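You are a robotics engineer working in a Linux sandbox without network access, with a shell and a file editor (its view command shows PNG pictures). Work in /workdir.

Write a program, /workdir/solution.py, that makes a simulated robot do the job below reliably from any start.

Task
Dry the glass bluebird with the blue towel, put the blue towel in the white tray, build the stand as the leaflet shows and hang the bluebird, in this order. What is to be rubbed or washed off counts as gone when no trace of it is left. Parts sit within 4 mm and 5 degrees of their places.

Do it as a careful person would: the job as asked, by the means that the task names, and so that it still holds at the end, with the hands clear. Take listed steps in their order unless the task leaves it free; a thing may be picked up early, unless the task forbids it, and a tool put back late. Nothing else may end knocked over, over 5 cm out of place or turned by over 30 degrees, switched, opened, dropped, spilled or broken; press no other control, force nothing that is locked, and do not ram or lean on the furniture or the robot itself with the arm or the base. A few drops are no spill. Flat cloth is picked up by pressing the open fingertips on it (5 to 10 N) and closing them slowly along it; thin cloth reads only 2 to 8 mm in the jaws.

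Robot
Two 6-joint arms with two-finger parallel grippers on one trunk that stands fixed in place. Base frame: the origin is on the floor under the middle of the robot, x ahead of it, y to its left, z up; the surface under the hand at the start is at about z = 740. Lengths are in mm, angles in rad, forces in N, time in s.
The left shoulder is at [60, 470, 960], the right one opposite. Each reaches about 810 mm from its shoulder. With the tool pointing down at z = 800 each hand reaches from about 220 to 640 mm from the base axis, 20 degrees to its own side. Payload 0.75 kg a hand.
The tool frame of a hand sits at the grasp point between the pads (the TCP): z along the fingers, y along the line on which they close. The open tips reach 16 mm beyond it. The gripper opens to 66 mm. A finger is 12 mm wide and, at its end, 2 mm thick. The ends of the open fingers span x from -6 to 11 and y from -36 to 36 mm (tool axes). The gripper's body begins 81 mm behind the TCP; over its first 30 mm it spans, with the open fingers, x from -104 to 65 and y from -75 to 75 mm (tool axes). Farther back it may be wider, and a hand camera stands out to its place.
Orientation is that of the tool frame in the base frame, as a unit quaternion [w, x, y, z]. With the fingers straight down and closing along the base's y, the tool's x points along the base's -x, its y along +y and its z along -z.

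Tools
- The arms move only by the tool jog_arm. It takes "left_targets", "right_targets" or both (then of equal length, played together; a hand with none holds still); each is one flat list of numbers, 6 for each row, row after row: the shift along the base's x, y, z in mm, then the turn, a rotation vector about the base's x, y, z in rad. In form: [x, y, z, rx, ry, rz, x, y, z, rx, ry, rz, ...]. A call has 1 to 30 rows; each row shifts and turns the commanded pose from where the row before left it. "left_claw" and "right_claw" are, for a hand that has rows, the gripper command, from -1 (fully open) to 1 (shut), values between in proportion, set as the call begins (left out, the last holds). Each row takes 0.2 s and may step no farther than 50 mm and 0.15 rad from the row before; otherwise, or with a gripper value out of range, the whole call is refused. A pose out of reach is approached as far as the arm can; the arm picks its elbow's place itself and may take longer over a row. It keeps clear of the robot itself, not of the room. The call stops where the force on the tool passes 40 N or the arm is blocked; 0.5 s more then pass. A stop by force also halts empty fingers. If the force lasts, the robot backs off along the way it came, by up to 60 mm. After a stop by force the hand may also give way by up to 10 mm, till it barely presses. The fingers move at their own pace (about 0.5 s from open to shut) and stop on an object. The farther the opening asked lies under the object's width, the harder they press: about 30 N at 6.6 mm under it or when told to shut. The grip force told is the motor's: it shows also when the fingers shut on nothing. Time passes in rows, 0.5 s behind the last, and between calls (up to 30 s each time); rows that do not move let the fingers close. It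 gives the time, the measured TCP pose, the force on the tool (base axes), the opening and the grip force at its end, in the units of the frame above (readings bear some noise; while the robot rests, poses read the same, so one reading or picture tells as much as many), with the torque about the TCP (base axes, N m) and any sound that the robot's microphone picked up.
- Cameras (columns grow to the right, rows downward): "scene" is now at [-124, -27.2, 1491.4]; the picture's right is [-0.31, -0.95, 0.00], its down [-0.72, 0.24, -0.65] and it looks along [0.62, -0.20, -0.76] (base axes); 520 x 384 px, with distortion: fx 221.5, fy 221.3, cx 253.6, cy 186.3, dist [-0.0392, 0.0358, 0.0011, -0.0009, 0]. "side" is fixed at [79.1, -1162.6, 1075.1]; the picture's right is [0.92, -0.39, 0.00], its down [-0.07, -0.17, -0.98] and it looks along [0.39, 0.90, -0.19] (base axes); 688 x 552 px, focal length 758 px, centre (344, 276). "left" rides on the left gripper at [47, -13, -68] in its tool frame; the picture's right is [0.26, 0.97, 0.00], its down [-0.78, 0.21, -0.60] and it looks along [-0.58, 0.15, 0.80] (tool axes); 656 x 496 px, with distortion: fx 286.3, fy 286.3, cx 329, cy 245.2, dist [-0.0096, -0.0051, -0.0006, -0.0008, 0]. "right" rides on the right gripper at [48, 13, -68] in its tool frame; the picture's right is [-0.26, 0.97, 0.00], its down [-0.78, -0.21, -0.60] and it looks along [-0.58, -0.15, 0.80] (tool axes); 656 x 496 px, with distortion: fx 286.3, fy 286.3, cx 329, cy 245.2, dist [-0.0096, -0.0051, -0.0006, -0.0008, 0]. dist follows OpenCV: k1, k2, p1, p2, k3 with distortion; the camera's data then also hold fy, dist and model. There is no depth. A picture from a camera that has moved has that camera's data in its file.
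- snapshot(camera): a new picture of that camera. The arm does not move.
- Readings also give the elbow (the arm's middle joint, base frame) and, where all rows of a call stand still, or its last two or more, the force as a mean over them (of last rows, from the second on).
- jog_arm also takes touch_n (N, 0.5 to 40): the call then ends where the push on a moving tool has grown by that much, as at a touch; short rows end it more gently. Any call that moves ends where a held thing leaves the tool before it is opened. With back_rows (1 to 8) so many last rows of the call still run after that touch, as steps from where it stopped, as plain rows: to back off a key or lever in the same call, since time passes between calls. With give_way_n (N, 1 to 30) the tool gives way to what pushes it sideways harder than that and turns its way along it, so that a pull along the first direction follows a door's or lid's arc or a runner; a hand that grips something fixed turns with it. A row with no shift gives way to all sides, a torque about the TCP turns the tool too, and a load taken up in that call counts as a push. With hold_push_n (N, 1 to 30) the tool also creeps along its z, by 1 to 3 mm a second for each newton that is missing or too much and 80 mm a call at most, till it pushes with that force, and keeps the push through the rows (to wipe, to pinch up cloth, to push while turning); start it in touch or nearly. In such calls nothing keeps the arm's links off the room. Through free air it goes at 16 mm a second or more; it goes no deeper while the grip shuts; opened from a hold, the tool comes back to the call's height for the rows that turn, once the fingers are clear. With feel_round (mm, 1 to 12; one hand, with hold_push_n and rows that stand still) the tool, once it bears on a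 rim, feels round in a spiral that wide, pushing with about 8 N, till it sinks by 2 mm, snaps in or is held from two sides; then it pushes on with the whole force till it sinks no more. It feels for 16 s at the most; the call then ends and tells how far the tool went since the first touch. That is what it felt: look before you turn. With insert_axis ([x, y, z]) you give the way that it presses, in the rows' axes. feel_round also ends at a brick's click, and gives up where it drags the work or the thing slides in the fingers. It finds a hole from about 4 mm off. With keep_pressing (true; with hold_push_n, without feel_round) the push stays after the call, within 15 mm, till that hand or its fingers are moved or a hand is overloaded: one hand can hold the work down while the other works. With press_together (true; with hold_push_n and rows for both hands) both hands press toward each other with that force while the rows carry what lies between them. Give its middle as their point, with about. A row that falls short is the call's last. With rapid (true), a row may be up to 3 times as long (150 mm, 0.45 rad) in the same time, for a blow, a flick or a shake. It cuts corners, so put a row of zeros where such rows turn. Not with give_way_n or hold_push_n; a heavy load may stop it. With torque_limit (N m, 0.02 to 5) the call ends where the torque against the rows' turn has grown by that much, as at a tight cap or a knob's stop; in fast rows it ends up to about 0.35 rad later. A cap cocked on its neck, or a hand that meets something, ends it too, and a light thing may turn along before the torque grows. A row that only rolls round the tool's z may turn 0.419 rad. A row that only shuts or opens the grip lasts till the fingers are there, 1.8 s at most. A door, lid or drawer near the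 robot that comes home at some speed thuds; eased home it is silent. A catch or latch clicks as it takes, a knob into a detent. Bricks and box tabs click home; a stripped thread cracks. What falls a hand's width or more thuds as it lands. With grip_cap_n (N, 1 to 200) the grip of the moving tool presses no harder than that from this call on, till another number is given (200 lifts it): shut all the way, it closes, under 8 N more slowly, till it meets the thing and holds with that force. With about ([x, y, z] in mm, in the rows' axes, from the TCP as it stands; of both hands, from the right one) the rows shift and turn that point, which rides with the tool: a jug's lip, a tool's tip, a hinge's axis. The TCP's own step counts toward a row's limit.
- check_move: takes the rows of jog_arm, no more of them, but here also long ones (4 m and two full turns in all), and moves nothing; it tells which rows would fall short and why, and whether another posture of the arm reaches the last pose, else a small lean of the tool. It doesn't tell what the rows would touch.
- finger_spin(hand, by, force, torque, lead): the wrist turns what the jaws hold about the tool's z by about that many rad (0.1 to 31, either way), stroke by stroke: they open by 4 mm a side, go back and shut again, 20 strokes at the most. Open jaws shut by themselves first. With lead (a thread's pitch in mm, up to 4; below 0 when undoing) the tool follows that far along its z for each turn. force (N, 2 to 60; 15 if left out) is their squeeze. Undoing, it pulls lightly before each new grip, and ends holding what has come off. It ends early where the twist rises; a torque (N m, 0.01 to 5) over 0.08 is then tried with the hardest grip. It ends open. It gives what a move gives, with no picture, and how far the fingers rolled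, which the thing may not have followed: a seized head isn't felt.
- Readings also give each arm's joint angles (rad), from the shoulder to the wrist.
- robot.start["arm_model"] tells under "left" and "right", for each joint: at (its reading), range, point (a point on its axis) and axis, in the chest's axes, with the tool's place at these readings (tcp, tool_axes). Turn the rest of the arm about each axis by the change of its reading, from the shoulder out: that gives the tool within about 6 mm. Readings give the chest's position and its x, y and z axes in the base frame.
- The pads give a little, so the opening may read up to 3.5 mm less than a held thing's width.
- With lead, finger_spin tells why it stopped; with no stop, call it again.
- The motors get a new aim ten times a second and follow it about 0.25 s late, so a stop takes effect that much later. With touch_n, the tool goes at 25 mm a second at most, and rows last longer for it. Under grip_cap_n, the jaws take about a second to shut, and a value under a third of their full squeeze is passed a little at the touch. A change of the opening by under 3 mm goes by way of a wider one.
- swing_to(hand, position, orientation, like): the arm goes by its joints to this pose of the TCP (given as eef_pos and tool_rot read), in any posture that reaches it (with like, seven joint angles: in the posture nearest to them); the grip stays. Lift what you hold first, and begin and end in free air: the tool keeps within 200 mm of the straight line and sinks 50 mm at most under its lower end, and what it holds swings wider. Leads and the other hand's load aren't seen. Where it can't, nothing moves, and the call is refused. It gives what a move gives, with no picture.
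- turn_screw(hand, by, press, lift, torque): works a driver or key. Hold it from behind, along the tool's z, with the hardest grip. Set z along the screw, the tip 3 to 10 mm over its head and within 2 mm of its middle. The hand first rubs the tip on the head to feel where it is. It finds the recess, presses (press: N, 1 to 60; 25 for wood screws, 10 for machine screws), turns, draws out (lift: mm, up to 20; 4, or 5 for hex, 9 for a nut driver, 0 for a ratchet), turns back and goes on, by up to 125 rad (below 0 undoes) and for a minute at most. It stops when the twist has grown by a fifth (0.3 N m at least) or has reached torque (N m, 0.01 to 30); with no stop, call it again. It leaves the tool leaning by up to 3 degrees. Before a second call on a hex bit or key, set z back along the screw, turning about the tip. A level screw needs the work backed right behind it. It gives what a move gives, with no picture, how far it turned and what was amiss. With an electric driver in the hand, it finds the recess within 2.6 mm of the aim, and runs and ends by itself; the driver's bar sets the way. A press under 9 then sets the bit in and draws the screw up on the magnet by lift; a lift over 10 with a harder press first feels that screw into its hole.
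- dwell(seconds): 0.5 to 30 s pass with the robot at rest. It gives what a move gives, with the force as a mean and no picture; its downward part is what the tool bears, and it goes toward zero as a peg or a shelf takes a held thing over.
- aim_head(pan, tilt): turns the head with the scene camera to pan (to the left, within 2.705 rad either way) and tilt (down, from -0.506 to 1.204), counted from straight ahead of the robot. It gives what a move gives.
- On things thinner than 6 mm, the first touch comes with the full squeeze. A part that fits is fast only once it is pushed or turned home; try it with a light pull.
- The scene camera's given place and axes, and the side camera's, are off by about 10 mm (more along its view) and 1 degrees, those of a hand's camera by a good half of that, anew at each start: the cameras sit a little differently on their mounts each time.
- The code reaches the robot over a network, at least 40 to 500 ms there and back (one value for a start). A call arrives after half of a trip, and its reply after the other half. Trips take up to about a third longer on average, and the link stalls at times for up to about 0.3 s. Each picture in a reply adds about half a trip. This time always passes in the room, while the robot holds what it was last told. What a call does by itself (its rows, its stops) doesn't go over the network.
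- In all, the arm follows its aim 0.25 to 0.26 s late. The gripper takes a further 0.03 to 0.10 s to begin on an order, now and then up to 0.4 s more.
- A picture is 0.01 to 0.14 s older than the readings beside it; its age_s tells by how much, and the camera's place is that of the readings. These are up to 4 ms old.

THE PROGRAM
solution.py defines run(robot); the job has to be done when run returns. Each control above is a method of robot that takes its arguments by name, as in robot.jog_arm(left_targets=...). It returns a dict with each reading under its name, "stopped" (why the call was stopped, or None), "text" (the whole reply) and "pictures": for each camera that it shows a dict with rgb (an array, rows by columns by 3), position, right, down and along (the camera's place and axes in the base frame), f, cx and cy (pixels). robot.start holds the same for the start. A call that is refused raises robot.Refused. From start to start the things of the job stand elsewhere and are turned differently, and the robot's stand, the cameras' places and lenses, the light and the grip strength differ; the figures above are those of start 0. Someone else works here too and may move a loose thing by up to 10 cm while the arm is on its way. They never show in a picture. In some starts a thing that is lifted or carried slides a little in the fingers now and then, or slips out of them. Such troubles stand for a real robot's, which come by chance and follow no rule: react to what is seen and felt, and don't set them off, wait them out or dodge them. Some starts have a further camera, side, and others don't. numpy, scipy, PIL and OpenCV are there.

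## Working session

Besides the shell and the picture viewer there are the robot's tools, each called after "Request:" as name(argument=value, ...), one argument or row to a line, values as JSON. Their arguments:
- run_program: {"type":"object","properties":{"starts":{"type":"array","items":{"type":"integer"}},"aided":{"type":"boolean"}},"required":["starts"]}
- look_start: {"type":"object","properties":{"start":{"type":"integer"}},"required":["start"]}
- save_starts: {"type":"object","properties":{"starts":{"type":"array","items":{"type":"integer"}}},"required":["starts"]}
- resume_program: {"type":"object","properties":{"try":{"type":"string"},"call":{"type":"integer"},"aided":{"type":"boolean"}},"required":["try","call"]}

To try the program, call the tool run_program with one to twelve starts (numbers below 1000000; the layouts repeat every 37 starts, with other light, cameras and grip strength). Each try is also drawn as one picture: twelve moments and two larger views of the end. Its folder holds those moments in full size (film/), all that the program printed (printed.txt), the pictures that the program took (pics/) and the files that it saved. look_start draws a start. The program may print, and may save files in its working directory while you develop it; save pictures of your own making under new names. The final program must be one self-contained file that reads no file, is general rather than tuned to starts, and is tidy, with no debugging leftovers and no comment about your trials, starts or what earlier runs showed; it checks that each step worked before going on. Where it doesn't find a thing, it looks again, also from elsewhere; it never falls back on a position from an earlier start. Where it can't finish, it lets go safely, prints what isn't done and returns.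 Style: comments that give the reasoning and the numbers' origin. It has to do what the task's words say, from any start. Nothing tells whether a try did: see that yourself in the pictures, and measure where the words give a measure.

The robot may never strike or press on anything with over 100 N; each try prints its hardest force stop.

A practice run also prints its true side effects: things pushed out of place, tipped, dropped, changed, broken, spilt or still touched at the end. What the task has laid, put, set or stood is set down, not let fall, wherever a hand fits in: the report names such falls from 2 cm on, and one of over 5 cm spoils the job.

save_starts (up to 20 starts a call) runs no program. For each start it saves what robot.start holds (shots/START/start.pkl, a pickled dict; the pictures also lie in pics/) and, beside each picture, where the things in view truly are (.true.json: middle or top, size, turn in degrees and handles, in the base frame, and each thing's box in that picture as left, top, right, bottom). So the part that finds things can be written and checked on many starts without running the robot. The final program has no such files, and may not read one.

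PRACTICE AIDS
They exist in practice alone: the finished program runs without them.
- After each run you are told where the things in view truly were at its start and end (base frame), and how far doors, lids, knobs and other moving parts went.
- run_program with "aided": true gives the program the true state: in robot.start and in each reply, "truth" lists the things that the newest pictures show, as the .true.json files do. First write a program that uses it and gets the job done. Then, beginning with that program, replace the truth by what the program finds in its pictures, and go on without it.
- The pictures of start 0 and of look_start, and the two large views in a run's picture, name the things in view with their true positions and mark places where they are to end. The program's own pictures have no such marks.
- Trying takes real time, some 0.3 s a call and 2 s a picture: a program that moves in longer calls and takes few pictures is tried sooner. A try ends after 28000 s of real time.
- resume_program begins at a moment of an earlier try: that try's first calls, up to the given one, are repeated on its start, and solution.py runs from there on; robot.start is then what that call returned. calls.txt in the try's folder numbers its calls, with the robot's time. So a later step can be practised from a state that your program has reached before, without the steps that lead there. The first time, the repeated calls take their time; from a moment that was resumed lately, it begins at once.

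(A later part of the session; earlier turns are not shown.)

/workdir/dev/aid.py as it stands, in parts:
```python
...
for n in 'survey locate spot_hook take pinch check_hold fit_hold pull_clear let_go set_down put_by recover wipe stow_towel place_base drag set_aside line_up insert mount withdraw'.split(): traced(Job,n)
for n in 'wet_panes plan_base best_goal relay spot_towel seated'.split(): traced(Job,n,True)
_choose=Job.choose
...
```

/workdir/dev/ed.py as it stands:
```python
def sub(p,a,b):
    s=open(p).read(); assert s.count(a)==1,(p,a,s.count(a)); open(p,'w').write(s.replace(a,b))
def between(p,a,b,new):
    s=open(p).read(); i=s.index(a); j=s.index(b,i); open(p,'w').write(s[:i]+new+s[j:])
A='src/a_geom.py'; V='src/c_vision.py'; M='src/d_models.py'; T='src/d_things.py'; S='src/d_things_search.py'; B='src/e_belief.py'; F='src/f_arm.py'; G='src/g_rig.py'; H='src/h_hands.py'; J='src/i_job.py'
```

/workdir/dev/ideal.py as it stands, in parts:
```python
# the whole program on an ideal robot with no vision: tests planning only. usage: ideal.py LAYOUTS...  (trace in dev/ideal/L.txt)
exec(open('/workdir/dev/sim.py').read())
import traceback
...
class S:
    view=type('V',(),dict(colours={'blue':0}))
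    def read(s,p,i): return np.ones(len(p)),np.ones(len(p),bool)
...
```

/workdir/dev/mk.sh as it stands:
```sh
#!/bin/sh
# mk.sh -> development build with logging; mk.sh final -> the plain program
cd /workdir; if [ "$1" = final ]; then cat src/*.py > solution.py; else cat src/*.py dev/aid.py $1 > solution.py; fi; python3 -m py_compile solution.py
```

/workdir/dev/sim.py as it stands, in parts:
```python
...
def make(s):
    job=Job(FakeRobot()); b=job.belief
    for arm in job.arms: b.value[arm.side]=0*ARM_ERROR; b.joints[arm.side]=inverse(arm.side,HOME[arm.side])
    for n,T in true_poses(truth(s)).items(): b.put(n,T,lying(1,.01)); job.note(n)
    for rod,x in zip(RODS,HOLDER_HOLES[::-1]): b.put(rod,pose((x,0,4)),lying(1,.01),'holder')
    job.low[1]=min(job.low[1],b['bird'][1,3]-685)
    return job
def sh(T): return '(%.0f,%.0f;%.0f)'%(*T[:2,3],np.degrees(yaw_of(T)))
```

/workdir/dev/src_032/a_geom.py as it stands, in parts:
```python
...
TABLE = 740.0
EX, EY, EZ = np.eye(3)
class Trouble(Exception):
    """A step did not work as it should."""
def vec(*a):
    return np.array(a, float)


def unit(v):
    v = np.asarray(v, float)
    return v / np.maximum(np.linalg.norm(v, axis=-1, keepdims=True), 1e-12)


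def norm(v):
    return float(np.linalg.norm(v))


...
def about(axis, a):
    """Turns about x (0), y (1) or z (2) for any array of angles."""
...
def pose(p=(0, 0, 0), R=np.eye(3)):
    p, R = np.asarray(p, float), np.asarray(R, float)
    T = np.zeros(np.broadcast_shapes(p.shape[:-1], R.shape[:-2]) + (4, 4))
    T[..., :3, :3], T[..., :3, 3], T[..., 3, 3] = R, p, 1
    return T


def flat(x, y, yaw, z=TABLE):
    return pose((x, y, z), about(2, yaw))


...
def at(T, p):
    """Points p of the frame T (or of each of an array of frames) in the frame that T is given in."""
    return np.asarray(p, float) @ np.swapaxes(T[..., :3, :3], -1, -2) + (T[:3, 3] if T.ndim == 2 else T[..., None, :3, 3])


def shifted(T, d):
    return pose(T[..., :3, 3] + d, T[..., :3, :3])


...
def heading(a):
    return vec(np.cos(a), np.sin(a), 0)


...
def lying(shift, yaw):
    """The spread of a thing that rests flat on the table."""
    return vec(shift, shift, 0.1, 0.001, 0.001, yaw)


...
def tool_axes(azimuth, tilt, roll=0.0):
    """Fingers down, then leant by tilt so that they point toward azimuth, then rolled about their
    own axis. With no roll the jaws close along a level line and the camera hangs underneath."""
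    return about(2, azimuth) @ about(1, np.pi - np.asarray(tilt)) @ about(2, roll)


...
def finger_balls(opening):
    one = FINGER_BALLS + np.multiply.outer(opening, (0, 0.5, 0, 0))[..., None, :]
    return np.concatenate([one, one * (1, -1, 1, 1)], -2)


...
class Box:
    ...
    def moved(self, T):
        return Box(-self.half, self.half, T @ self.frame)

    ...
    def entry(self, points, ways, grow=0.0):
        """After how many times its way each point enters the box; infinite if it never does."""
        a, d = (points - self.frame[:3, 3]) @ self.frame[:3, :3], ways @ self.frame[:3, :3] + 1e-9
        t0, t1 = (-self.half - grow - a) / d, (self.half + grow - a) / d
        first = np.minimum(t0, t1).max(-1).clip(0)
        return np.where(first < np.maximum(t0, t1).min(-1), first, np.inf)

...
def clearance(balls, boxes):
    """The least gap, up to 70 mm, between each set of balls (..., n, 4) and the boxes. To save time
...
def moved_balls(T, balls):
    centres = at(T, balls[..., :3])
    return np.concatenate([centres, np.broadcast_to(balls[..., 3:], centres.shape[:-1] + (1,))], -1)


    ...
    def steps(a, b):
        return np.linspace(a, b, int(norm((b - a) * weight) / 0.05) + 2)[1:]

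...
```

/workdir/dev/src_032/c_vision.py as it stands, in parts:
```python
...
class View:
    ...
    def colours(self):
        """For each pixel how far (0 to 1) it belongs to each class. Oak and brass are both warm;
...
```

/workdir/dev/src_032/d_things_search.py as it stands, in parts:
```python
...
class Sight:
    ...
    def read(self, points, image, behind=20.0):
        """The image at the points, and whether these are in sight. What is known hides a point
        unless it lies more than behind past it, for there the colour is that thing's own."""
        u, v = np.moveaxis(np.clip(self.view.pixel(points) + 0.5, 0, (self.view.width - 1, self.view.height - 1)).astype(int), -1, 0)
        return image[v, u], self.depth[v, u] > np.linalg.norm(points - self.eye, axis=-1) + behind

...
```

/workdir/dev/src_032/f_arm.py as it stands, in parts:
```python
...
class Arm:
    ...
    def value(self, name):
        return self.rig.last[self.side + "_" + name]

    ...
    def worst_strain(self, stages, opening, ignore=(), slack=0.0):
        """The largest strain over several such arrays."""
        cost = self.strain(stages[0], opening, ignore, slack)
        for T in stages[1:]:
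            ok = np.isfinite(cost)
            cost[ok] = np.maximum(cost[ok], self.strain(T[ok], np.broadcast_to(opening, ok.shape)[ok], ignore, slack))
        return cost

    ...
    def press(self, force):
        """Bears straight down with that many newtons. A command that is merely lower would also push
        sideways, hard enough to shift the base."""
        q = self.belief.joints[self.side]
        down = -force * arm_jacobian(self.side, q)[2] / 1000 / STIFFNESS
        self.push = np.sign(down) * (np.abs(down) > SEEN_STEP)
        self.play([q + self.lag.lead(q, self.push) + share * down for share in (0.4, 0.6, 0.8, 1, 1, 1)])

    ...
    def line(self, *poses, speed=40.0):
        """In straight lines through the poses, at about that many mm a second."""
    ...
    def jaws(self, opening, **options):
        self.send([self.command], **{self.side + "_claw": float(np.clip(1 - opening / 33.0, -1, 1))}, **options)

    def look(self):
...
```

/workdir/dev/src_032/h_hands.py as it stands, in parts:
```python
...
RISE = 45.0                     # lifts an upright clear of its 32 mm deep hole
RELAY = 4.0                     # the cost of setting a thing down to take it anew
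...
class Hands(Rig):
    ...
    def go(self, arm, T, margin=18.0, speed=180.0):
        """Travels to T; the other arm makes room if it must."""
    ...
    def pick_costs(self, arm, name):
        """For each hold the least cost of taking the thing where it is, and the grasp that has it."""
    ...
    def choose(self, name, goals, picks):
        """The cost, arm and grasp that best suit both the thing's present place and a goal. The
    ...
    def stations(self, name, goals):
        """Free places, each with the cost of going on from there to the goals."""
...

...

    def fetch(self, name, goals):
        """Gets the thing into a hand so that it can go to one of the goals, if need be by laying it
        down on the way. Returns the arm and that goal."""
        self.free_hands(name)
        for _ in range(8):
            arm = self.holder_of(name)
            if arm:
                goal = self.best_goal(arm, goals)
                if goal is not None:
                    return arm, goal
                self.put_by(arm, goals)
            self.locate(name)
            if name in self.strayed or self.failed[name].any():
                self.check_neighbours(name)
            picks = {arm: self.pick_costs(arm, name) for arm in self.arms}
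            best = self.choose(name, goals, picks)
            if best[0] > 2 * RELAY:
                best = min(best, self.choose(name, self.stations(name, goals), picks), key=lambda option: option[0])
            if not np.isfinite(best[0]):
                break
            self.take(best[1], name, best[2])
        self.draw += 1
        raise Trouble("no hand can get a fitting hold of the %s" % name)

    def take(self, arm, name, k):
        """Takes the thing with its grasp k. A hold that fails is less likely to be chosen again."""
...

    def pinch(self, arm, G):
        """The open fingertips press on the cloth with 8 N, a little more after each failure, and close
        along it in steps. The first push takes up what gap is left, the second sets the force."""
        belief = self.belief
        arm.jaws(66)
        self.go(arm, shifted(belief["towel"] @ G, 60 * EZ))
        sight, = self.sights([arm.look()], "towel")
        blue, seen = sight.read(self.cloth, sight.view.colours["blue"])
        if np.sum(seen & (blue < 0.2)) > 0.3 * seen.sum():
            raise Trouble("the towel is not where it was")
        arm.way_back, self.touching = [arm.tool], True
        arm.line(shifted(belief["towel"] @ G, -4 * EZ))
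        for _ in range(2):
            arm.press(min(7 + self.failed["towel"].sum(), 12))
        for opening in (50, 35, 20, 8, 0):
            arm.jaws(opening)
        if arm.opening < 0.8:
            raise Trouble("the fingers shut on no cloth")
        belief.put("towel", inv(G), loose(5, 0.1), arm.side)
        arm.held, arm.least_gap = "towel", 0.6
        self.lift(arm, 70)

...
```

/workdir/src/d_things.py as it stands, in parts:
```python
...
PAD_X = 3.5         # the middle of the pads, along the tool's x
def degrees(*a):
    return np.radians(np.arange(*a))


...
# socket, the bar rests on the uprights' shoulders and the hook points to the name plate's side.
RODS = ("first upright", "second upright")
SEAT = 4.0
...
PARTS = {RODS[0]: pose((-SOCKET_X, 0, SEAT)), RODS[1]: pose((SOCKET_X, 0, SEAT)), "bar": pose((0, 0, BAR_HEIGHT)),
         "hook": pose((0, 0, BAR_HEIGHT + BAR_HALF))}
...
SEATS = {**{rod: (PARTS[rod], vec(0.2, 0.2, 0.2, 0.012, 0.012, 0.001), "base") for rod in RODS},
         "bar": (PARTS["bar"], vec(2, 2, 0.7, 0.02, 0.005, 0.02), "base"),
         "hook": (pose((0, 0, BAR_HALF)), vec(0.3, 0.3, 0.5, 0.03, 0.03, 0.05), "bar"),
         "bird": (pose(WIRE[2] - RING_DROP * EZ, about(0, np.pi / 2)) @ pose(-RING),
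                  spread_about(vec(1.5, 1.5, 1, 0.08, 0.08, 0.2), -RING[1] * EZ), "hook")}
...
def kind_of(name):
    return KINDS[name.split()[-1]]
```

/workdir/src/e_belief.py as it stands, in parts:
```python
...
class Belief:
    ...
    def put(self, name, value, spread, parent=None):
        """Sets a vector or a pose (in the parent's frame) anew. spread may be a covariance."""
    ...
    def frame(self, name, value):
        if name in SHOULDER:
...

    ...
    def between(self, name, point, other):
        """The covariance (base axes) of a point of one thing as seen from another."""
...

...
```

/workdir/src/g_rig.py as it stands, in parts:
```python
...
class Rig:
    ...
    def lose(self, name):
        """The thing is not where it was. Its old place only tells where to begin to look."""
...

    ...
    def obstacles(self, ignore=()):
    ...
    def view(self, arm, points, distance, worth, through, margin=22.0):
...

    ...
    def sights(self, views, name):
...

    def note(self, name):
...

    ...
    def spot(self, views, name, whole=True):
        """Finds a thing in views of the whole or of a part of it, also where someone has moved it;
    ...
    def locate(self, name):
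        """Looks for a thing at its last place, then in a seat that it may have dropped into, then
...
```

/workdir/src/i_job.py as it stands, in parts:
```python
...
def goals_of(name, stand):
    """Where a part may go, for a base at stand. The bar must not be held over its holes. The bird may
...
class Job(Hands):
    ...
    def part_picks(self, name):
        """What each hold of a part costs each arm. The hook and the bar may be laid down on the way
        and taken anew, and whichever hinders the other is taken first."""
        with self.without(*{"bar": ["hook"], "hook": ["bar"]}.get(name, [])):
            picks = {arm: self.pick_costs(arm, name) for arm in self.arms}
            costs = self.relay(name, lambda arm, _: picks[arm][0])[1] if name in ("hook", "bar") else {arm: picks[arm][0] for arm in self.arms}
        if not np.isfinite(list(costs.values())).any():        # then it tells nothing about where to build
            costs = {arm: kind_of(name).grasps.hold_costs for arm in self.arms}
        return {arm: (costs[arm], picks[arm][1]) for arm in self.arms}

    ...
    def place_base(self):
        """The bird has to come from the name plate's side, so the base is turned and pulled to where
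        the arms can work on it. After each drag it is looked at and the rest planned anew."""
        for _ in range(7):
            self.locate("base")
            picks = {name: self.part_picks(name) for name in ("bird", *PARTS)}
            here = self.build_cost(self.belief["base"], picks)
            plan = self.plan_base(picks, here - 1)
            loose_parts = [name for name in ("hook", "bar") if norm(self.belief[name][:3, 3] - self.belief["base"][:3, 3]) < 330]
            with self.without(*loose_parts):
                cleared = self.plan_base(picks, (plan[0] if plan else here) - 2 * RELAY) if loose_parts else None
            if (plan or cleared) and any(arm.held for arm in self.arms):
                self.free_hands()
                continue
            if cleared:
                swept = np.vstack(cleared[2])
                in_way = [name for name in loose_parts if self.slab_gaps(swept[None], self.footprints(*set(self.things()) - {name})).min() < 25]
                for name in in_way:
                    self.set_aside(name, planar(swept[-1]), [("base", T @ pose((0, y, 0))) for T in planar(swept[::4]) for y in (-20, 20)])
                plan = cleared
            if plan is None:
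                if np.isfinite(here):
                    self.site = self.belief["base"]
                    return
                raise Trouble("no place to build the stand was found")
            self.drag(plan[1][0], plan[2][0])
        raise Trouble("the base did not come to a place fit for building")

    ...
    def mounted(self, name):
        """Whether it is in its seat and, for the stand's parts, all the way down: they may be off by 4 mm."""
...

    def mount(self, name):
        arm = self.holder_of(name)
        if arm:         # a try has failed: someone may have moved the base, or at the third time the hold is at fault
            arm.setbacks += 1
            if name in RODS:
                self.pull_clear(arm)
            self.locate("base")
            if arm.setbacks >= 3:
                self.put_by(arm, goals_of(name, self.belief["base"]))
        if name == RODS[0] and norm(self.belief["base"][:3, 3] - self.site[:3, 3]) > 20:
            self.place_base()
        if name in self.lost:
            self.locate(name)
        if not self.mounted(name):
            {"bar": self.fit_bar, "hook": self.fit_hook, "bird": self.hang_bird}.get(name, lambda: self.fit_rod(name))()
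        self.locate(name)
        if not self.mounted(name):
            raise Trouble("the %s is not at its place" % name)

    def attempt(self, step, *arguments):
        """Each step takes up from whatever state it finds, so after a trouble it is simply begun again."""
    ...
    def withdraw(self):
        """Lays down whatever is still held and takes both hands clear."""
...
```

```bash
cd /workdir; cat > /tmp/e.py <<'EOF'
exec(open('dev/ed.py').read())
between(H,"    def pinch(self, arm, G):","        if arm.opening < 0.8:",'''    def pinch(self, arm, G):
        """The open fingertips press on the cloth with 8 N, a little more after each failure, and close
        along it in steps. A failure also heaps it up, so that less of it lies where it seemed to from afar."""
        belief, tries, pressing = self.belief, self.failed["towel"].sum(), False
        arm.jaws(66)
        self.go(arm, shifted(belief["towel"] @ G, 60 * EZ))
        sight, = self.sights([arm.look()], "towel")
        blue, seen = sight.read(self.cloth, sight.view.colours["blue"] + sight.view.colours["navy"])
        if np.sum(seen & (blue < 0.2)) > 0.15 * (1 + tries) * seen.sum():
            raise Trouble("the towel is not where it was")
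        arm.way_back, self.touching = [arm.tool], True
        arm.line(shifted(belief["towel"] @ G, -4 * EZ))
        for opening in (50, 35, 20, 8, 0):
            for _ in range(0 if pressing else 2):       # the first push takes up what gap is left, the second sets the force
                arm.press(min(7 + tries, 10))
            try:
                arm.jaws(opening)
                pressing = True
            except Trouble:     # a fold that leaves a pad stops the call, and that takes the push off
                pressing = False
''')
between(H,"            picks = {arm: self.pick_costs(arm, name) for arm in self.arms}\n            best = self.choose(name, goals, picks)","        self.draw += 1\n        raise Trouble(\"no hand can",'''            stations = functools.cache(lambda: self.stations(name, goals))
            cost, arm, k = self.best_pick(name, goals, stations)
            if np.isfinite(cost):
                self.take(arm, name, k)
            elif not self.push_free(name, goals, stations):
                break
''')
sub(H,"    def fetch(self, name, goals):",'''    def seek_lost(self):
        """What has fallen may lie in anything's way. If it is not found it may be covered, and is sought again later."""
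        for name in sorted(self.lost):
            with contextlib.suppress(Trouble):
                self.locate(name)

    def best_pick(self, name, goals, stations):
        """As choose, but if need be by way of the stations, which are only reckoned when they are called for."""
        picks = {arm: self.pick_costs(arm, name) for arm in self.arms}
        best = self.choose(name, goals, picks)
        return best if best[0] <= 2 * RELAY else min(best, self.choose(name, stations(), picks), key=lambda option: option[0])

    def pushes(self, name):
        """Straight pushes by the shut fingertips through the middle of a thing on the table, which keep it
        clear of all else. Each is (cost, arm, the tool's first and last pose, the thing's shift)."""
        kind, place, others = kind_of(name), self.belief[name], self.obstacles((name, "table"))
        boxes, balls, corners = [box.moved(place) for box in kind.solids], moved_balls(place, kind.balls), at(place, kind.corners)
        middle = np.average([box.frame[:3, 3] for box in boxes], 0, [box.half.prod() for box in boxes])
        along = np.linalg.svd((corners - corners.mean(0))[:, :2])[2][0]
        tips = pose(R=tool_axes(*self.rng.uniform((-np.pi, 0, -np.pi), (np.pi, 0.9, np.pi), (400, 3)).T)) @ pose((-PAD_X, 0, -16))
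        fingers = moved_balls(tips, finger_balls(0.0))
        tips = shifted(tips, np.outer(max(TABLE + 1.5, middle[2] - 4) - (fingers[..., 2] - fingers[..., 3]).min(1), EZ))
        for angle, length in itertools.product(degrees(0, 360, 15), (35, 65)):
            way = heading(np.arctan2(along[1], along[0]) + angle)
            behind = 150 - min(box.entry(middle - 150 * way, way, 2.0) for box in boxes)
            passed = moved_balls(shifted(place, np.outer((0.3, 0.6, 1), length * way)), kind.balls)
            near_edge = (corners + length * way)[:, 0].min() < min(self.low[0], corners[:, 0].min()) - 5
            if not np.isfinite(behind) or near_edge or clearance(passed, others).min() < min(3, clearance(balls, others) - 1):
                continue
            # The fingertips come down 12 mm behind the thing, and meet it with their edge some 4 mm from their middle.
            first, last = (shifted(tips, middle * (1, 1, 0) + (ahead - behind) * way) for ahead in (-12, length - 2))
            for arm in self.arms:
                cost = np.maximum(arm.worst_strain([first, shifted(first, RISE * EZ)], 0.0),
                                  arm.worst_strain([last, (first + last) / 2, shifted(last, RISE * EZ)], 0.0, (name,)))
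                if np.isfinite(cost).any():
                    yield cost.min(), arm, first[cost.argmin()], last[cost.argmin()], length * way

    def push_free(self, name, goals, stations):
        """A part that lies against another leaves no room for a finger, so it is pushed along the table
        to where it can be taken. Tells whether there was such a push."""
        belief, place, options = self.belief, self.belief[name], []
        if name == "towel" or belief.parent[name] or at(place, kind_of(name).corners)[:, 2].min() > TABLE + 5:
            return False
        for cost, *push, shift in sorted(self.pushes(name), key=lambda push: push[0])[:16]:
            belief.value[name] = shifted(place, shift)
            options.append((cost + self.best_pick(name, goals, stations)[0], *push, shift))
        belief.value[name] = place
        if not any(np.isfinite(option[0]) for option in options):
            return False
        _, arm, first, last, shift = min(options, key=lambda option: option[0])
        self.go(arm, shifted(first, RISE * EZ))
        if not self.spot([arm.look()], name, whole=False) or norm(belief[name][:3, 3] - place[:3, 3]) > 10:
            raise Trouble("the %s is not where it was" % name)
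        first, last = (shifted(T, belief[name][:3, 3] - place[:3, 3]) for T in (first, last))
        arm.jaws(0)
        arm.way_back = [arm.tool]
        arm.line(shifted(first, 6 * EZ), first, speed=30)
        arm.way_back, self.touching = [shifted((first + last) / 2, RISE * EZ)], True
        belief.value[name] = shifted(belief[name], shift)
        self.lose(name)
        arm.line(last, speed=25)
        arm.line(shifted(last, 3 * EZ - 5 * unit(shift)), shifted(last, RISE * EZ - 5 * unit(shift)))
        self.touching = False
        return True

    def fetch(self, name, goals):''')
sub(J,"""        for _ in range(7):
            self.locate("base")
""","""        for _ in range(7):
            self.seek_lost()
            self.locate("base")
""")
sub(J,"""        if name in self.lost:
            self.locate(name)
        if not self.mounted(name):
            {""","""        self.seek_lost()
        if not self.mounted(name):
            {""")
EOF
python3 /tmp/e.py; cat dev/sim.py; grep -n "def fetch" -A24 src/h_hands.py; grep -n "def put" -A22 src/e_belief.py; grep -n "def part_picks" -A14 src/i_job.py
```

```text
# offline planning tests on the true layouts (no robot)
exec(open('/workdir/dev/dv.py').read())
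import json,time
class FakeRobot:
    Refused=KeyError
    def __init__(s): s.start=pickle.load(open('/workdir/shots/0/start.pkl','rb'))
def truth(s):
    T={}
    for f in glob.glob(f'/workdir/shots/{s}/pics/*.true.json')+glob.glob(f'/workdir/shots/{s+37}/pics/*.true.json'):
        for t in json.load(open(f))['things']: T[(t['name'],round(t.get('centre',t.get('top'))[1]/30) if 'upright' in t['name'] else 0)]=t
    return list(T.values())
def true_poses(truth):
    out={}
    for t in truth:
        n=t['name']; c=np.array(t.get('centre',t.get('top',[0,0,0])),float); yaw=np.radians(t.get('yaw',0)); tilt=t.get('tilt',0)
        R=about(2,yaw)@about(0,np.radians(tilt))
        if n=='slate stand base': out['base']=flat(*c[:2],yaw)
        if n=='glass bluebird': out['bird']=flat(*c[:2],yaw,785); out['block']=flat(*c[:2],yaw)
        if n=='dish': out['tray']=flat(*c[:2],yaw)
        if n=='blue towel': out['towel']=flat(*c[:2],0)
        if n=='oak cross bar': out['bar']=pose(c,R)
        if n=='brass hook':
            if 80<tilt<120: R=about(2,yaw)@about(1,np.pi/2)
            out['hook']=pose(c-R@vec(0,-18,-1),R)
        if n=='bluebird stand leaflet': out['leaflet']=flat(*(c-R@vec(0,96,0))[:2],yaw)
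    b=out['bird'][:3,3]; out['holder']=flat(b[0]+104,b[1]-400,-np.pi/2)
    out.setdefault('leaflet',flat(max(b[0]+175,out['base'][0,3]+85),b[1]-220,-np.pi/2))
    out.setdefault('hook',flat(638,-357,0)@HOOK_RESTS[3])
    return out
def make(s):
    job=Job(FakeRobot()); b=job.belief
    for arm in job.arms: b.value[arm.side]=0*ARM_ERROR; b.joints[arm.side]=inverse(arm.side,HOME[arm.side])
    for n,T in true_poses(truth(s)).items(): b.put(n,T,lying(1,.01)); job.note(n)
    for rod,x in zip(RODS,HOLDER_HOLES[::-1]): b.put(rod,pose((x,0,4)),lying(1,.01),'holder')
    job.low[1]=min(job.low[1],b['bird'][1,3]-685)
    return job
def sh(T): return '(%.0f,%.0f;%.0f)'%(*T[:2,3],np.degrees(yaw_of(T)))
224:    def fetch(self, name, goals):
225-        """Gets the thing into a hand so that it can go to one of the goals, if need be by laying it
226-        down on the way. Returns the arm and that goal."""
227-        self.free_hands(name)
228-        for _ in range(8):
229-            arm = self.holder_of(name)
230-            if arm:
231-                goal = self.best_goal(arm, goals)
232-                if goal is not None:
233-                    return arm, goal
234-                self.put_by(arm, goals)
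235-            self.locate(name)
236-            if name in self.strayed or self.failed[name].any():
237-                self.check_neighbours(name)
238-            stations = functools.cache(lambda: self.stations(name, goals))
239-            cost, arm, k = self.best_pick(name, goals, stations)
240-            if np.isfinite(cost):
241-                self.take(arm, name, k)
242-            elif not self.push_free(name, goals, stations):
243-                break
244-        self.draw += 1
245-        raise Trouble("no hand can get a fitting hold of the %s" % name)
246-
247-    def take(self, arm, name, k):
248-        """Takes the thing with its grasp k. A hold that fails is less likely to be chosen again."""
36:    def put(self, name, value, spread, parent=None):
37-        """Sets a vector or a pose (in the parent's frame) anew. spread may be a covariance."""
38-        cov = np.diag(np.square(spread)) if np.ndim(spread) == 1 else spread
39-        if name not in self.slot:
40-            self.slot[name] = slice(len(self.P), len(self.P) + len(cov))
41-            self.P = np.pad(self.P, (0, len(cov)))
42-        s = self.slot[name]
43-        self.P[s, :], self.P[:, s] = 0, 0
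44-        self.P[s, s] = cov
45-        self.value[name], self.parent[name] = np.array(value, float), parent
46-
47-    def attach(self, name, parent):
48-        """From now on the thing moves with parent (None: it stays put). What is known of it is kept."""
49-        J = self.jacobian(name) if parent is None else self.relative(name, parent)
50-        outer = np.eye(4) if parent is None else self[parent]
51-        change = np.eye(len(self.P))
52-        change[self.slot[name]] = np.kron(np.eye(2), outer[:3, :3].T) @ J
53-        self.value[name], self.parent[name], self.P = inv(outer) @ self[name], parent, change @ self.P @ change.T
54-
55-    def loosen(self, name, spread):
56-        s = self.slot[name]
57-        self.P[s, s] += np.diag(np.square(spread)) if np.ndim(spread) == 1 else spread
58-
215:    def part_picks(self, name):
216-        """What each hold of a part costs each arm. The hook and the bar may be laid down on the way
217-        and taken anew, and whichever hinders the other is taken first."""
218-        with self.without(*{"bar": ["hook"], "hook": ["bar"]}.get(name, [])):
219-            picks = {arm: self.pick_costs(arm, name) for arm in self.arms}
220-            costs = self.relay(name, lambda arm, _: picks[arm][0])[1] if name in ("hook", "bar") else {arm: picks[arm][0] for arm in self.arms}
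221-        if not np.isfinite(list(costs.values())).any():        # then it tells nothing about where to build
222-            costs = {arm: kind_of(name).grasps.hold_costs for arm in self.arms}
223-        return {arm: (costs[arm], picks[arm][1]) for arm in self.arms}
224-
225-    def drag(self, end, way):
226-        _, arm, k = self.drag_grasp(end, way)
227-        self.take(arm, "base", k)
228-        way = way[np.r_[True, np.any(np.diff(way, axis=0) != 0, axis=1)]]
229-        arm.line(*(planar(way[1:]) @ KINDS["base"].grasps.poses[k]), speed=70)
```

```bash
cd /workdir; sed -i "s/colours={'blue':0}/colours={'blue':0,'navy':0}/" dev/ideal.py; sh dev/mk.sh final; head -12 dev/dv.py | cut -c1-200; cat > dev/pushtest.py <<'EOF'
exec(open('/workdir/dev/sim.py').read())
import traceback
rng=np.random.default_rng(int(sys.argv[1]))
for case in range(int(sys.argv[2])):
    lay,stand=[(3,flat(402,-37,np.radians(167))),(4,flat(479,20,np.radians(-89))),(8,flat(405,-64,np.radians(172)))][case%3]
    job=make(lay); b=job.belief
    b.put('base',stand,lying(1,.01)); job.note('base'); b.put('towel',b['tray'],lying(1,.01))
    name=['bar','second upright','hook','bird'][case//3%4]; kind=kind_of(name)
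    for p in PARTS:
        if p==name: break
        b.put(p,*SEATS[p])
    for _ in range(200):
        T=pose(R=about(2,rng.choice((0,np.pi)) if name in('bar','second upright') else rng.uniform(0,7)))@(kind.rests[-1] if case==0 else rng.choice(kind.rests))
        s=1 if case==0 else rng.choice((-1,1))
        y=(at(T,kind.corners)[:,1]*s).min()
        T=stand@shifted(T,vec(0 if case==0 else rng.uniform(-30,30),s*(45.3-y),0))
        b.put(name,T,lying(1,.01))
        if clearance(moved_balls(T,kind.balls),job.obstacles((name,'table','base')))>0: break
    goals=goals_of(name,stand); t0=time.time()
    st=functools.cache(lambda: job.stations(name,goals))
    c=job.best_pick(name,goals,st)[0]
    if np.isfinite(c): print(case,name,'takeable %.1f'%c,flush=True); continue
    P=sorted(job.pushes(name),key=lambda p:p[0]); t1=time.time()-t0
    res=[]
    for cost,arm,first,last,shift in P[:16]:
        b.value[name]=shifted(T,shift); res.append((cost+job.best_pick(name,goals,st)[0],cost,arm.side,shift))
    res.sort(key=lambda r:r[0])
    print(case,name,sh(T),len(P),'pushes','%.0fs %.0fs'%(t1,time.time()-t0),[('%.1f'%r[0],'%.1f'%r[1],r[2][0],np.round(r[3][:2]).tolist()) for r in res[:3]],flush=True)
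EOF
(python3 dev/pushtest.py 0 12 > /tmp/a.txt 2>&1 &) ; timeout 560 python3 dev/pushtest.py 1 12 > /tmp/b.txt 2>&1; cat /tmp/a.txt /tmp/b.txt
```

```text
import sys,os,pickle,glob
_src=''.join(open(f).read() for f in sorted(glob.glob('/workdir/src/*.py')))
exec(compile(_src,'SRC','exec'))
np.set_printoptions(precision=2,suppress=True,linewidth=170)
def draw(view,camera,things,sc=1,crop=None,im=None,col=(0,0,255)):
    if im is None:
        im=np.clip(view.rgb[...,::-1]*130,0,255).astype(np.uint8)
        im=cv2.resize(im,None,fx=sc,fy=sc,interpolation=cv2.INTER_CUBIC)
    for k,(m,T) in enumerate(things):
        rows=visible_outline(view,camera,things,k)
        for u in view.pixel(at(T,rows[:,:3]),camera):
            cv2.circle(im,(int(((u[0]+.5)*sc-.5)*16),int(((u[1]+.5)*sc-.5)*16)),12,col,-1,cv2.LINE_AA,4)
0 bar (390,-89;-13) 3 pushes 3s 4s [('12.3', '1.0', 'r', [-34.0, 8.0]), ('12.7', '1.4', 'r', [34.0, -8.0]), ('12.8', '1.4', 'r', [63.0, -15.0])]
1 bar takeable 9.9
2 bar (388,-8;172) 4 pushes 3s 5s [('10.6', '1.6', 'l', [-35.0, 5.0]), ('17.3', '1.2', 'l', [64.0, -9.0]), ('inf', '1.1', 'l', [35.0, -5.0])]
3 second upright (277,-59;-13) 2 pushes 3s 4s [('14.6', '1.4', 'r', [63.0, -15.0]), ('inf', '1.4', 'r', [34.0, -8.0])]
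4 second upright (531,-108;91) 0 pushes 3s 3s []
5 second upright (339,-5;-8) 4 pushes 4s 4s [('inf', '1.3', 'l', [35.0, -5.0]), ('inf', '1.5', 'l', [64.0, -9.0]), ('inf', '2.2', 'l', [-35.0, 5.0])]
6 hook takeable 18.7
7 hook takeable 3.1
8 hook takeable 17.8
9 bird takeable 2.5
10 bird takeable 3.4
11 bird takeable 6.4
0 bar (390,-89;167) 3 pushes 3s 4s [('12.3', '1.0', 'r', [-34.0, 8.0]), ('12.7', '1.4', 'r', [34.0, -8.0]), ('12.8', '1.4', 'r', [63.0, -15.0])]
1 bar (532,42;91) 2 pushes 2s 3s [('13.5', '2.3', 'l', [1.0, -65.0]), ('inf', '1.9', 'l', [1.0, -35.0])]
2 bar (417,-12;-8) 6 pushes 3s 5s [('12.0', '1.2', 'l', [64.0, -9.0]), ('12.6', '1.9', 'l', [-64.0, 9.0]), ('12.7', '1.6', 'l', [-35.0, 5.0])]
3 second upright (318,-69;-13) 3 pushes 4s 4s [('7.9', '1.5', 'r', [63.0, -15.0]), ('14.5', '1.5', 'r', [34.0, -8.0]), ('inf', '2.0', 'r', [-34.0, 8.0])]
4 second upright (531,-84;91) 0 pushes 3s 3s []
5 second upright (279,-97;-8) 2 pushes 3s 3s [('14.8', '1.4', 'r', [64.0, -9.0]), ('inf', '1.4', 'r', [35.0, -5.0])]
6 hook takeable 18.7
7 hook (535,35;73) 0 pushes 3s 3s []
8 hook takeable 11.9
9 bird takeable 2.6
10 bird takeable 8.5
11 bird takeable 6.4
```

```bash
cd /workdir; python3 - <<'EOF'
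exec(open('dev/ed.py').read())
sub(H,"itertools.product(degrees(0, 360, 15), (35, 65))","itertools.product(degrees(0, 360, 15), (35, 65, 100))")
sub('dev/aid.py',"'wet_panes plan_base best_goal relay spot_towel seated'","'wet_panes plan_base best_goal relay spot_towel seated push_free'")
EOF
cat > dev/rehearse.py <<'EOF'
def _run(robot):
    job=Job(robot); b=job.belief
    if robot.start['clock']<730:     # the wedged bar
        job.arms[0].jaws(66)
        b.put('holder',flat(545,-180,-np.pi/2),lying(3,.02)); job.note('holder')
        job.attempt(job.survey)
        for rod in RODS: b.put(rod,*SEATS[rod])
        job.site=b['base']; job.lose('bar')
        job.attempt(job.mount,'bar')
    else:
        job.attempt(job.survey); job.attempt(job.wipe,5.0); job.attempt(job.stow_towel)
    job.withdraw()
EOF
sh dev/mk.sh dev/rehearse.py; tail -3 runs/033_start299/calls.txt runs/033_start301/calls.txt
```

```text
tail: option used in invalid context -- 3
```

```bash
cd /workdir && tail -n 3 runs/033_start299/calls.txt && tail -n 3 runs/033_start301/calls.txt && cat dev/rehearse.py && cat dev/mk.sh && wc -l src/*.py solution.py
```

```text
344 704.8 s jog_arm
345 704.9 s snapshot
346 712.7 s jog_arm
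324 742.7 s jog_arm
325 742.8 s snapshot
326 748.3 s jog_arm
def _run(robot):
    job=Job(robot); b=job.belief
    if robot.start['clock']<730:     # the wedged bar
        job.arms[0].jaws(66)
        b.put('holder',flat(545,-180,-np.pi/2),lying(3,.02)); job.note('holder')
        job.attempt(job.survey)
        for rod in RODS: b.put(rod,*SEATS[rod])
        job.site=b['base']; job.lose('bar')
        job.attempt(job.mount,'bar')
    else:
        job.attempt(job.survey); job.attempt(job.wipe,5.0); job.attempt(job.stow_towel)
    job.withdraw()
#!/bin/sh
# mk.sh -> development build with logging; mk.sh final -> the plain program
cd /workdir; if [ "$1" = final ]; then cat src/*.py > solution.py; else cat src/*.py dev/aid.py $1 > solution.py; fi; python3 -m py_compile solution.py
   322 src/a_geom.py
   266 src/c_vision.py
    92 src/d_models.py
   211 src/d_things.py
   175 src/d_things_search.py
   205 src/e_belief.py
   281 src/f_arm.py
   392 src/g_rig.py
   460 src/h_hands.py
   437 src/i_job.py
  2955 solution.py
  5796 total
```

Request:
resume_program(
  try="033_start299",
  call=346,
)

```text
start 299: the program crashed; ended at 713 s after 0 calls; force stops 0; side effects: none; picture: runs/034_start299/film.png
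truly, at the start (base frame, mm): blue towel middle [333.0, 50.0, 748.0], its own corners [[266.0, 131.0, 746.0], [266.0, -32.0, 750.0], [405.0, -21.0, 748.0], [405.0, 121.0, 755.0]], 83% lying open; glass bluebird middle [441.0, 220.0, 787.0], turned -90.0 degrees; dish top [357.0, -256.0, 744.0], turned -97.0 degrees; slate stand base middle [547.0, 4.0, 757.0], turned 92.0 degrees; brass upright middle [545.0, -180.0, 847.0], turned -90.0 degrees; brass upright middle [545.0, -230.0, 847.0], turned -90.0 degrees; oak cross bar middle [438.0, 10.0, 748.0], turned 100.0 degrees; brass hook middle [492.0, -168.0, 746.0], turned -94.0 degrees; mailer left inner wall middle [390.0, -683.0, 741.0], turned to 0.0 degrees (shut 90.0, open 0.0); mailer left wall top middle [390.0, -723.0, 741.0], turned to 0.0 degrees (shut 90.0, open 0.0); mailer left outer wall middle [390.0, -764.0, 741.0], turned to -0.0 degrees (shut 90.0, open 0.0); mailer left front ear middle [294.0, -779.0, 741.0], turned to -0.0 degrees (shut 90.0, open 0.0); heart case middle [325.0, -555.0, 748.0], turned -90.0 degrees; wax pot middle [420.0, -555.0, 748.0], turned -90.0 degrees; mailer left back ear middle [485.0, -779.0, 741.0], turned to 0.0 degrees (shut 90.0, open 0.0); mailer front wall middle [293.0, -900.0, 741.0], turned to -0.0 degrees (shut 90.0, open 0.0)
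truly, at the end (base frame, mm): blue towel middle [357.0, -260.0, 756.0], its own corners [[307.0, -186.0, 750.0], [284.0, -306.0, 770.0], [412.0, -328.0, 764.0], [432.0, -224.0, 767.0]], 57% lying open; glass bluebird middle [441.0, 220.0, 787.0], turned -90.0 degrees; dish top [357.0, -256.0, 744.0], turned -97.0 degrees; slate stand base middle [402.0, -37.0, 757.0], turned 167.0 degrees; brass upright middle [329.0, -21.0, 847.0], turned -74.0 degrees; brass upright middle [475.0, -54.0, 847.0], turned -164.0 degrees; oak cross bar middle [389.0, -90.0, 748.0], turned 167.0 degrees; brass hook middle [492.0, -168.0, 746.0], turned -94.0 degrees; heart case middle [325.0, -555.0, 748.0], turned -90.0 degrees; wax pot middle [420.0, -555.0, 748.0], turned -90.0 degrees; mailer left inner wall middle [390.0, -683.0, 741.0], turned to 0.0 degrees (shut 90.0, open 0.0); mailer left wall top middle [390.0, -723.0, 741.0], turned to 0.0 degrees (shut 90.0, open 0.0); buffer middle [510.0, -555.0, 748.0], turned -90.0 degrees; mailer left front ear middle [294.0, -779.0, 741.0], turned to -0.0 degrees (shut 90.0, open 0.0); mailer left outer wall middle [390.0, -764.0, 741.0], turned to -0.0 degrees (shut 90.0, open 0.0); mailer left back ear middle [485.0, -779.0, 741.0], turned to 0.0 degrees (shut 90.0, open 0.0)
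truly, parts that move: mailer left inner wall turns from 90 (shut) to 0 (open) degrees: 0 at the start, 0 to 0 on the way, 0 at the end; mailer left wall top turns from 90 (shut) to 0 (open) degrees: 0 at the start, 0 to 0 on the way, 0 at the end; mailer left outer wall turns from 90 (shut) to 0 (open) degrees: -0 at the start, -0 to -0 on the way, -0 at the end; mailer left front ear turns from 90 (shut) to 0 (open) degrees: -0 at the start, -0 to -0 on the way, -0 at the end; mailer left back ear turns from 90 (shut) to 0 (open) degrees: 0 at the start, 0 to 0 on the way, 0 at the end; mailer front wall turns from 90 (shut) to 0 (open) degrees: -0 at the start, -0 to -0 on the way, -0 at the end
Traceback (most recent call last):
  File "solution.py", line 2919, in run
    try: _run(robot)
         ~~~~^^^^^^^
  File "solution.py", line 2945, in _run
    job=Job(robot); b=job.belief
  File "solution.py", line 1965, in __init__
    super().__init__(robot)
    ~~~~~~~~~~~~~~~~^^^^^^^
  File "solution.py", line 1593, in __init__
    self.arms = self.left, self.right = Arm(self, "left"), Arm(self, "right")
                                        ~~~^^^^^^^^^^^^^^
  File "solution.py", line 1334, in __init__
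    self.lens = View(rig.last["pictures"][side])
                     ~~~~~~~~~~~~~~~~~~~~^^^^^^
KeyError: 'left'
Traceback (most recent call last):
  File "solution.py", line 2923, in run
    print('clock',RIG[0].last['clock'],'looks',len(LOG))
                  ~~~^^^
IndexError: list index out of range
```

```bash
cd /workdir && cat dev/aid.py && sed -n 1,80p src/g_rig.py
```

```text
import pickle, copy, time, traceback
np.set_printoptions(precision=1,suppress=True,linewidth=170)
LOG=[]; CALLS=[]; TAG=['']; TRACE=[]; RIG=[]
def note(*a): TRACE.append('%5.0f %3d '%(RIG[0].last['clock'] if RIG else 0,len(LOG))+'  '*(len(TAG)-1)+' '.join(str(x) for x in a))
_look=Arm.look
def look(self):
    v=_look(self)
    LOG.append(dict(name=TAG[-1],side=self.side,jpg=cv2.imencode('.png',np.clip(v.rgb*110,0,255).astype(np.uint8))[1],view={k:x for k,x in v.__dict__.items() if k not in('rgb','hidden','maps')},opening=self.opening,
       value=copy.deepcopy(self.belief.value),parent=dict(self.belief.parent),joints=dict(self.belief.joints),slot=dict(self.belief.slot),P=self.belief.P.astype(np.float32),clock=self.rig.last['clock'],fits=[],
       held=[a.held for a in self.rig.arms],lost=set(self.rig.lost)))
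    v.entry=LOG[-1]
    return v
Arm.look=look
_fit=Belief.fit
def fit(self,views,names,*a,**k):
    f=_fit(self,views,names,*a,**k); val=self.changed(f.step); f.names=names; f.logs=[]
    f.moved=gap_between(self.value[names[0]],val[names[0]])
    for v in views:
        if hasattr(v,'entry') and f.count:
            f.logs.append(dict(names=list(names),share=f.share,count=f.count,surprise=f.surprise,camera=self.frame(v.name,val),poses=[self.frame(n,val) for n in names],ok=False)); v.entry['fits'].append(f.logs[-1])
    return f
Belief.fit=fit
_trusted=Rig.trusted
def trusted(self,f,*a):
    ok=_trusted(self,f,*a)
    for l in f.logs: l['ok']=ok
    if f.count: note('fit' if ok else 'NOFIT',f.names[0],'%.2f/%d/%.0f'%(f.share,f.count,f.surprise),'d%.1f/%.1f'%(norm(f.moved[:3]),57*norm(f.moved[3:])))
    return ok
Rig.trusted=trusted
_call=Rig.call
def call(self,name,**a):
    o=_call(self,name,**a)
    if not RIG: RIG.append(self)
    if o.get('stopped') or 'hear' in o['text'] or 'sound' in o['text']: note('REPLY',o['text'][:300].replace('\n',' '))
    CALLS.append(dict(name=name,tag=TAG[-1],args=a,reply={k:v for k,v in o.items() if k!='pictures'},cmd={x.side:x.command.copy() for x in self.arms},tool={x.side:x.tool for x in self.arms},look=len(LOG)))
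    return o
Rig.call=call
def show(x):
    if isinstance(x,Arm): return x.side[0].upper()
    if isinstance(x,(str,int,bool,np.integer)): return str(x)
    if isinstance(x,float): return '%.2f'%x
    if isinstance(x,np.ndarray) and x.shape==(4,4): return '(%.0f,%.0f,%.0f;%.0f)'%(*x[:3,3],np.degrees(yaw_of(x)))
    if isinstance(x,tuple) and len(x)<4: return '<'+','.join(show(y) for y in x)+'>'
    if isinstance(x,Goals): return 'G%d:%.1f'%(len(x.costs),x.costs.min(initial=99))
    return '.'
def traced(cls,name,result=False):
    f=getattr(cls,name)
    def g(self,*a,**k):
        if not result: note(name,*[show(x) for x in a])
        TAG.append(name); t0=time.time()
        try: r=f(self,*a,**k)
        except Trouble as e:
            if not hasattr(e,'noted'): note('TROUBLE',e); e.noted=1
            raise
        finally: TAG.pop()
        if result: note(name,*[show(x) for x in a],'->',show(r),'%.0fs'%(time.time()-t0))
        return r
    setattr(cls,name,g)
for n in 'survey locate spot_hook take pinch check_hold fit_hold pull_clear let_go set_down put_by recover wipe stow_towel place_base drag set_aside line_up insert mount withdraw'.split(): traced(Job,n)
for n in 'wet_panes plan_base best_goal relay spot_towel seated push_free'.split(): traced(Job,n,True)
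_choose=Job.choose
def choose(self,name,*a):
    r=_choose(self,name,*a)
    if 'place_base' not in TAG[-1:] and 'plan_base' not in TAG and np.isfinite(r[0]):
        G=kind_of(name).grasps; note('choose',name,show(r),'at',G.poses[int(r[2])][:3,3],'way',G.poses[int(r[2])][:3,2],'close',G.poses[int(r[2])][:3,1],'slant %.2f'%G.slants[int(r[2])])
    return r
Job.choose=choose
_glints=glints
def glints(*a):
    g=_glints(*a); note('glints',' '.join('-' if np.isnan(x) else str(int(100*x)) for x in g)); return g
_line=Arm.line
def line(self,*p,**k):
    _line(self,*p,**k)
    if self.rig.touching or TAG[-1] in ('insert','mount'): note('line miss',gap_between(p[-1],self.tool)[:3],'F',np.round(self.value('wrist_force')),'gap',self.opening)
Arm.line=line
_run=run
def run(robot):
    try: _run(robot)
    except Exception: traceback.print_exc(); note(traceback.format_exc())
    finally:
        pickle.dump(LOG,open('log.pkl','wb')); pickle.dump(CALLS,open('calls.pkl','wb')); open('trace.txt','w').write('\n'.join(TRACE)+'\n')
        print('clock',RIG[0].last['clock'],'looks',len(LOG))
_spot_towel=Job.spot_towel
def spot_towel(self,v):
    r=_spot_towel(self,v)
    if r and 'tray' in self.belief.value: note('cloth',len(self.cloth)*16,'outside %.3f'%np.any(np.abs(at(inv(self.belief["tray"]), self.cloth)[:, :2]) > TRAY_HALF, axis=1).mean(),at(inv(self.belief['tray']),self.belief['towel'][:3,3]))
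    return r
Job.spot_towel=spot_towel
_press=Arm.press
def press(self,f):
    T=self.tool; _press(self,f); note('press moved',gap_between(T,self.tool)[:3],'F',np.round(self.value('wrist_force')))
Arm.press=press
_rest=Arm.rest
def rest(self):
    T=self.tool; _rest(self); d=gap_between(T,self.tool)[:3]
    if norm(d)>1: note('rest moved',d,'F',np.round(self.value('wrist_force')))
Arm.rest=rest
_jaws=Arm.jaws
def jaws(self,*a,**k):
    T=self.tool; _jaws(self,*a,**k); d=gap_between(T,self.tool)[:3]
    if norm(d)>1.5 and self.rig.touching: note('jaws moved',d)
Arm.jaws=jaws


# ----------------------------------------------------------------------------------------------
# The robot as a whole: what stands in its way, and looking
# ----------------------------------------------------------------------------------------------
HOME = {"left": pose((300, 400, 1050), tool_axes(0, 0)), "right": pose((300, -560, 1050), tool_axes(0, 0))}
ROOM = {"table": Box((150, -1500, 600), (1200, 900, TABLE)), "platform": Box((-400, -700, 600), (185, 700, 835))}
# Until the table has been surveyed, anything as tall as an upright may stand on it, and a leaflet at its back.
UNSEEN = {"unseen": Box((200, -1500, 600), (1200, 900, TABLE + 215)), "unseen back": Box((590, -1500, 600), (1200, 900, TABLE + 275))}
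# Overlapping patches that cover each arm's part of the table, from the middle outward.
ZONES = {"right": [(530, -20), (460, -250), (640, -330), (520, -470)], "left": [(530, 0), (440, 190), (640, 20)]}
# What a thing may lie on or against; these must not mask it in a search.
PARTNERS = {"bird": ("block",), "holder": RODS, "upright": ("holder", "bar"), "bar": ("hook",), "hook": ("bar", "holder"),
            "towel": ("base", "bird", "block", "bar", "holder", "hook")}
# The share of its edges that tells a thing from a chance fit, where that is more than usual: the bird's
# panes lie so close together that two thirds of them may fit at a wrong place.
SURE = {"bird": 0.72, "hook": 0.55}


def patch(centre, half_x, half_y):
    return grid((-half_x, 0, half_x), (-half_y, 0, half_y), 0) + centre


def fresh_lines(views, centre, novelty=1.0, rise=1.0, front=np.zeros(3)):
    """Rates lines of sight: they should have that rise (1: from straight above), go toward front
    and differ from those of the views."""
    used = [unit(view.camera[:3, 3] - centre) for view in views]

    def worth(lines):
        apart = np.min([np.linalg.norm(unit(lines) - u, axis=1) for u in used] + [np.full(len(lines), 0.7)], 0)
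        return novelty * apart - (2 if rise == 1 else 4) * np.abs(unit(lines)[:, 2] - rise) + 3 * unit(lines) @ front
    return worth


class Rig:
    def __init__(self, robot):
        self.robot, self.last = robot, robot.start
        self.rng, self.belief, self.touching = np.random.default_rng(1), Belief(), False
        self.room, self.lost, self.strayed, self.kept, self.cloth = dict(ROOM), set(), set(), 0, None
        self.low, self.high = np.full(2, 1e4), np.full(2, -1e4)     # the bounds of the job's things and the bare table beside them
        self.arms = self.left, self.right = Arm(self, "left"), Arm(self, "right")

    def call(self, name, **arguments):
        self.last = getattr(self.robot, name)(**arguments)
        for arm in self.arms:
            q = inverse(arm.side, arm.reading())
            if np.isfinite(q).all():
                self.belief.move_arm(arm.side, q)
        return self.last

    def lose(self, name):
        """The thing is not where it was. Its old place only tells where to begin to look."""
        if self.belief.parent[name]:
            self.belief.attach(name, None)
        self.lost.add(name)
        self.strayed.add(name)

    def check_grips(self):
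        for arm in self.arms:
            if arm.held and arm.opening < arm.least_gap:
                name, arm.held = arm.held, None
                self.lose(name)
                raise Trouble("the %s slipped out of the %s hand" % (name, arm.side))

    def things(self):
        return [name for name in self.belief.value if name.split()[-1] in KINDS and kind_of(name).solids and name not in self.lost]

    def obstacles(self, ignore=()):
        boxes = [box for name, box in self.room.items() if name not in ignore]
        if "unseen" not in self.room:       # other people's things lie to the right of the job's, and a leaflet stands behind them
            boxes += [Box((150, -1500, 600), (1200, self.low[1] - 25, TABLE + 22)), Box((590, -1500, 600), (1200, self.low[1] - 110, TABLE + 275))]
        for name in self.things():
            if name not in ignore and name not in (self.left.held, self.right.held):
                boxes += [box.moved(self.belief[name]) for box in kind_of(name).solids]
        return boxes

    def gap(self, name, other):
        return clearance(moved_balls(self.belief[name], kind_of(name).balls), [box.moved(self.belief[other]) for box in kind_of(other).solids])

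    @contextlib.contextmanager
```

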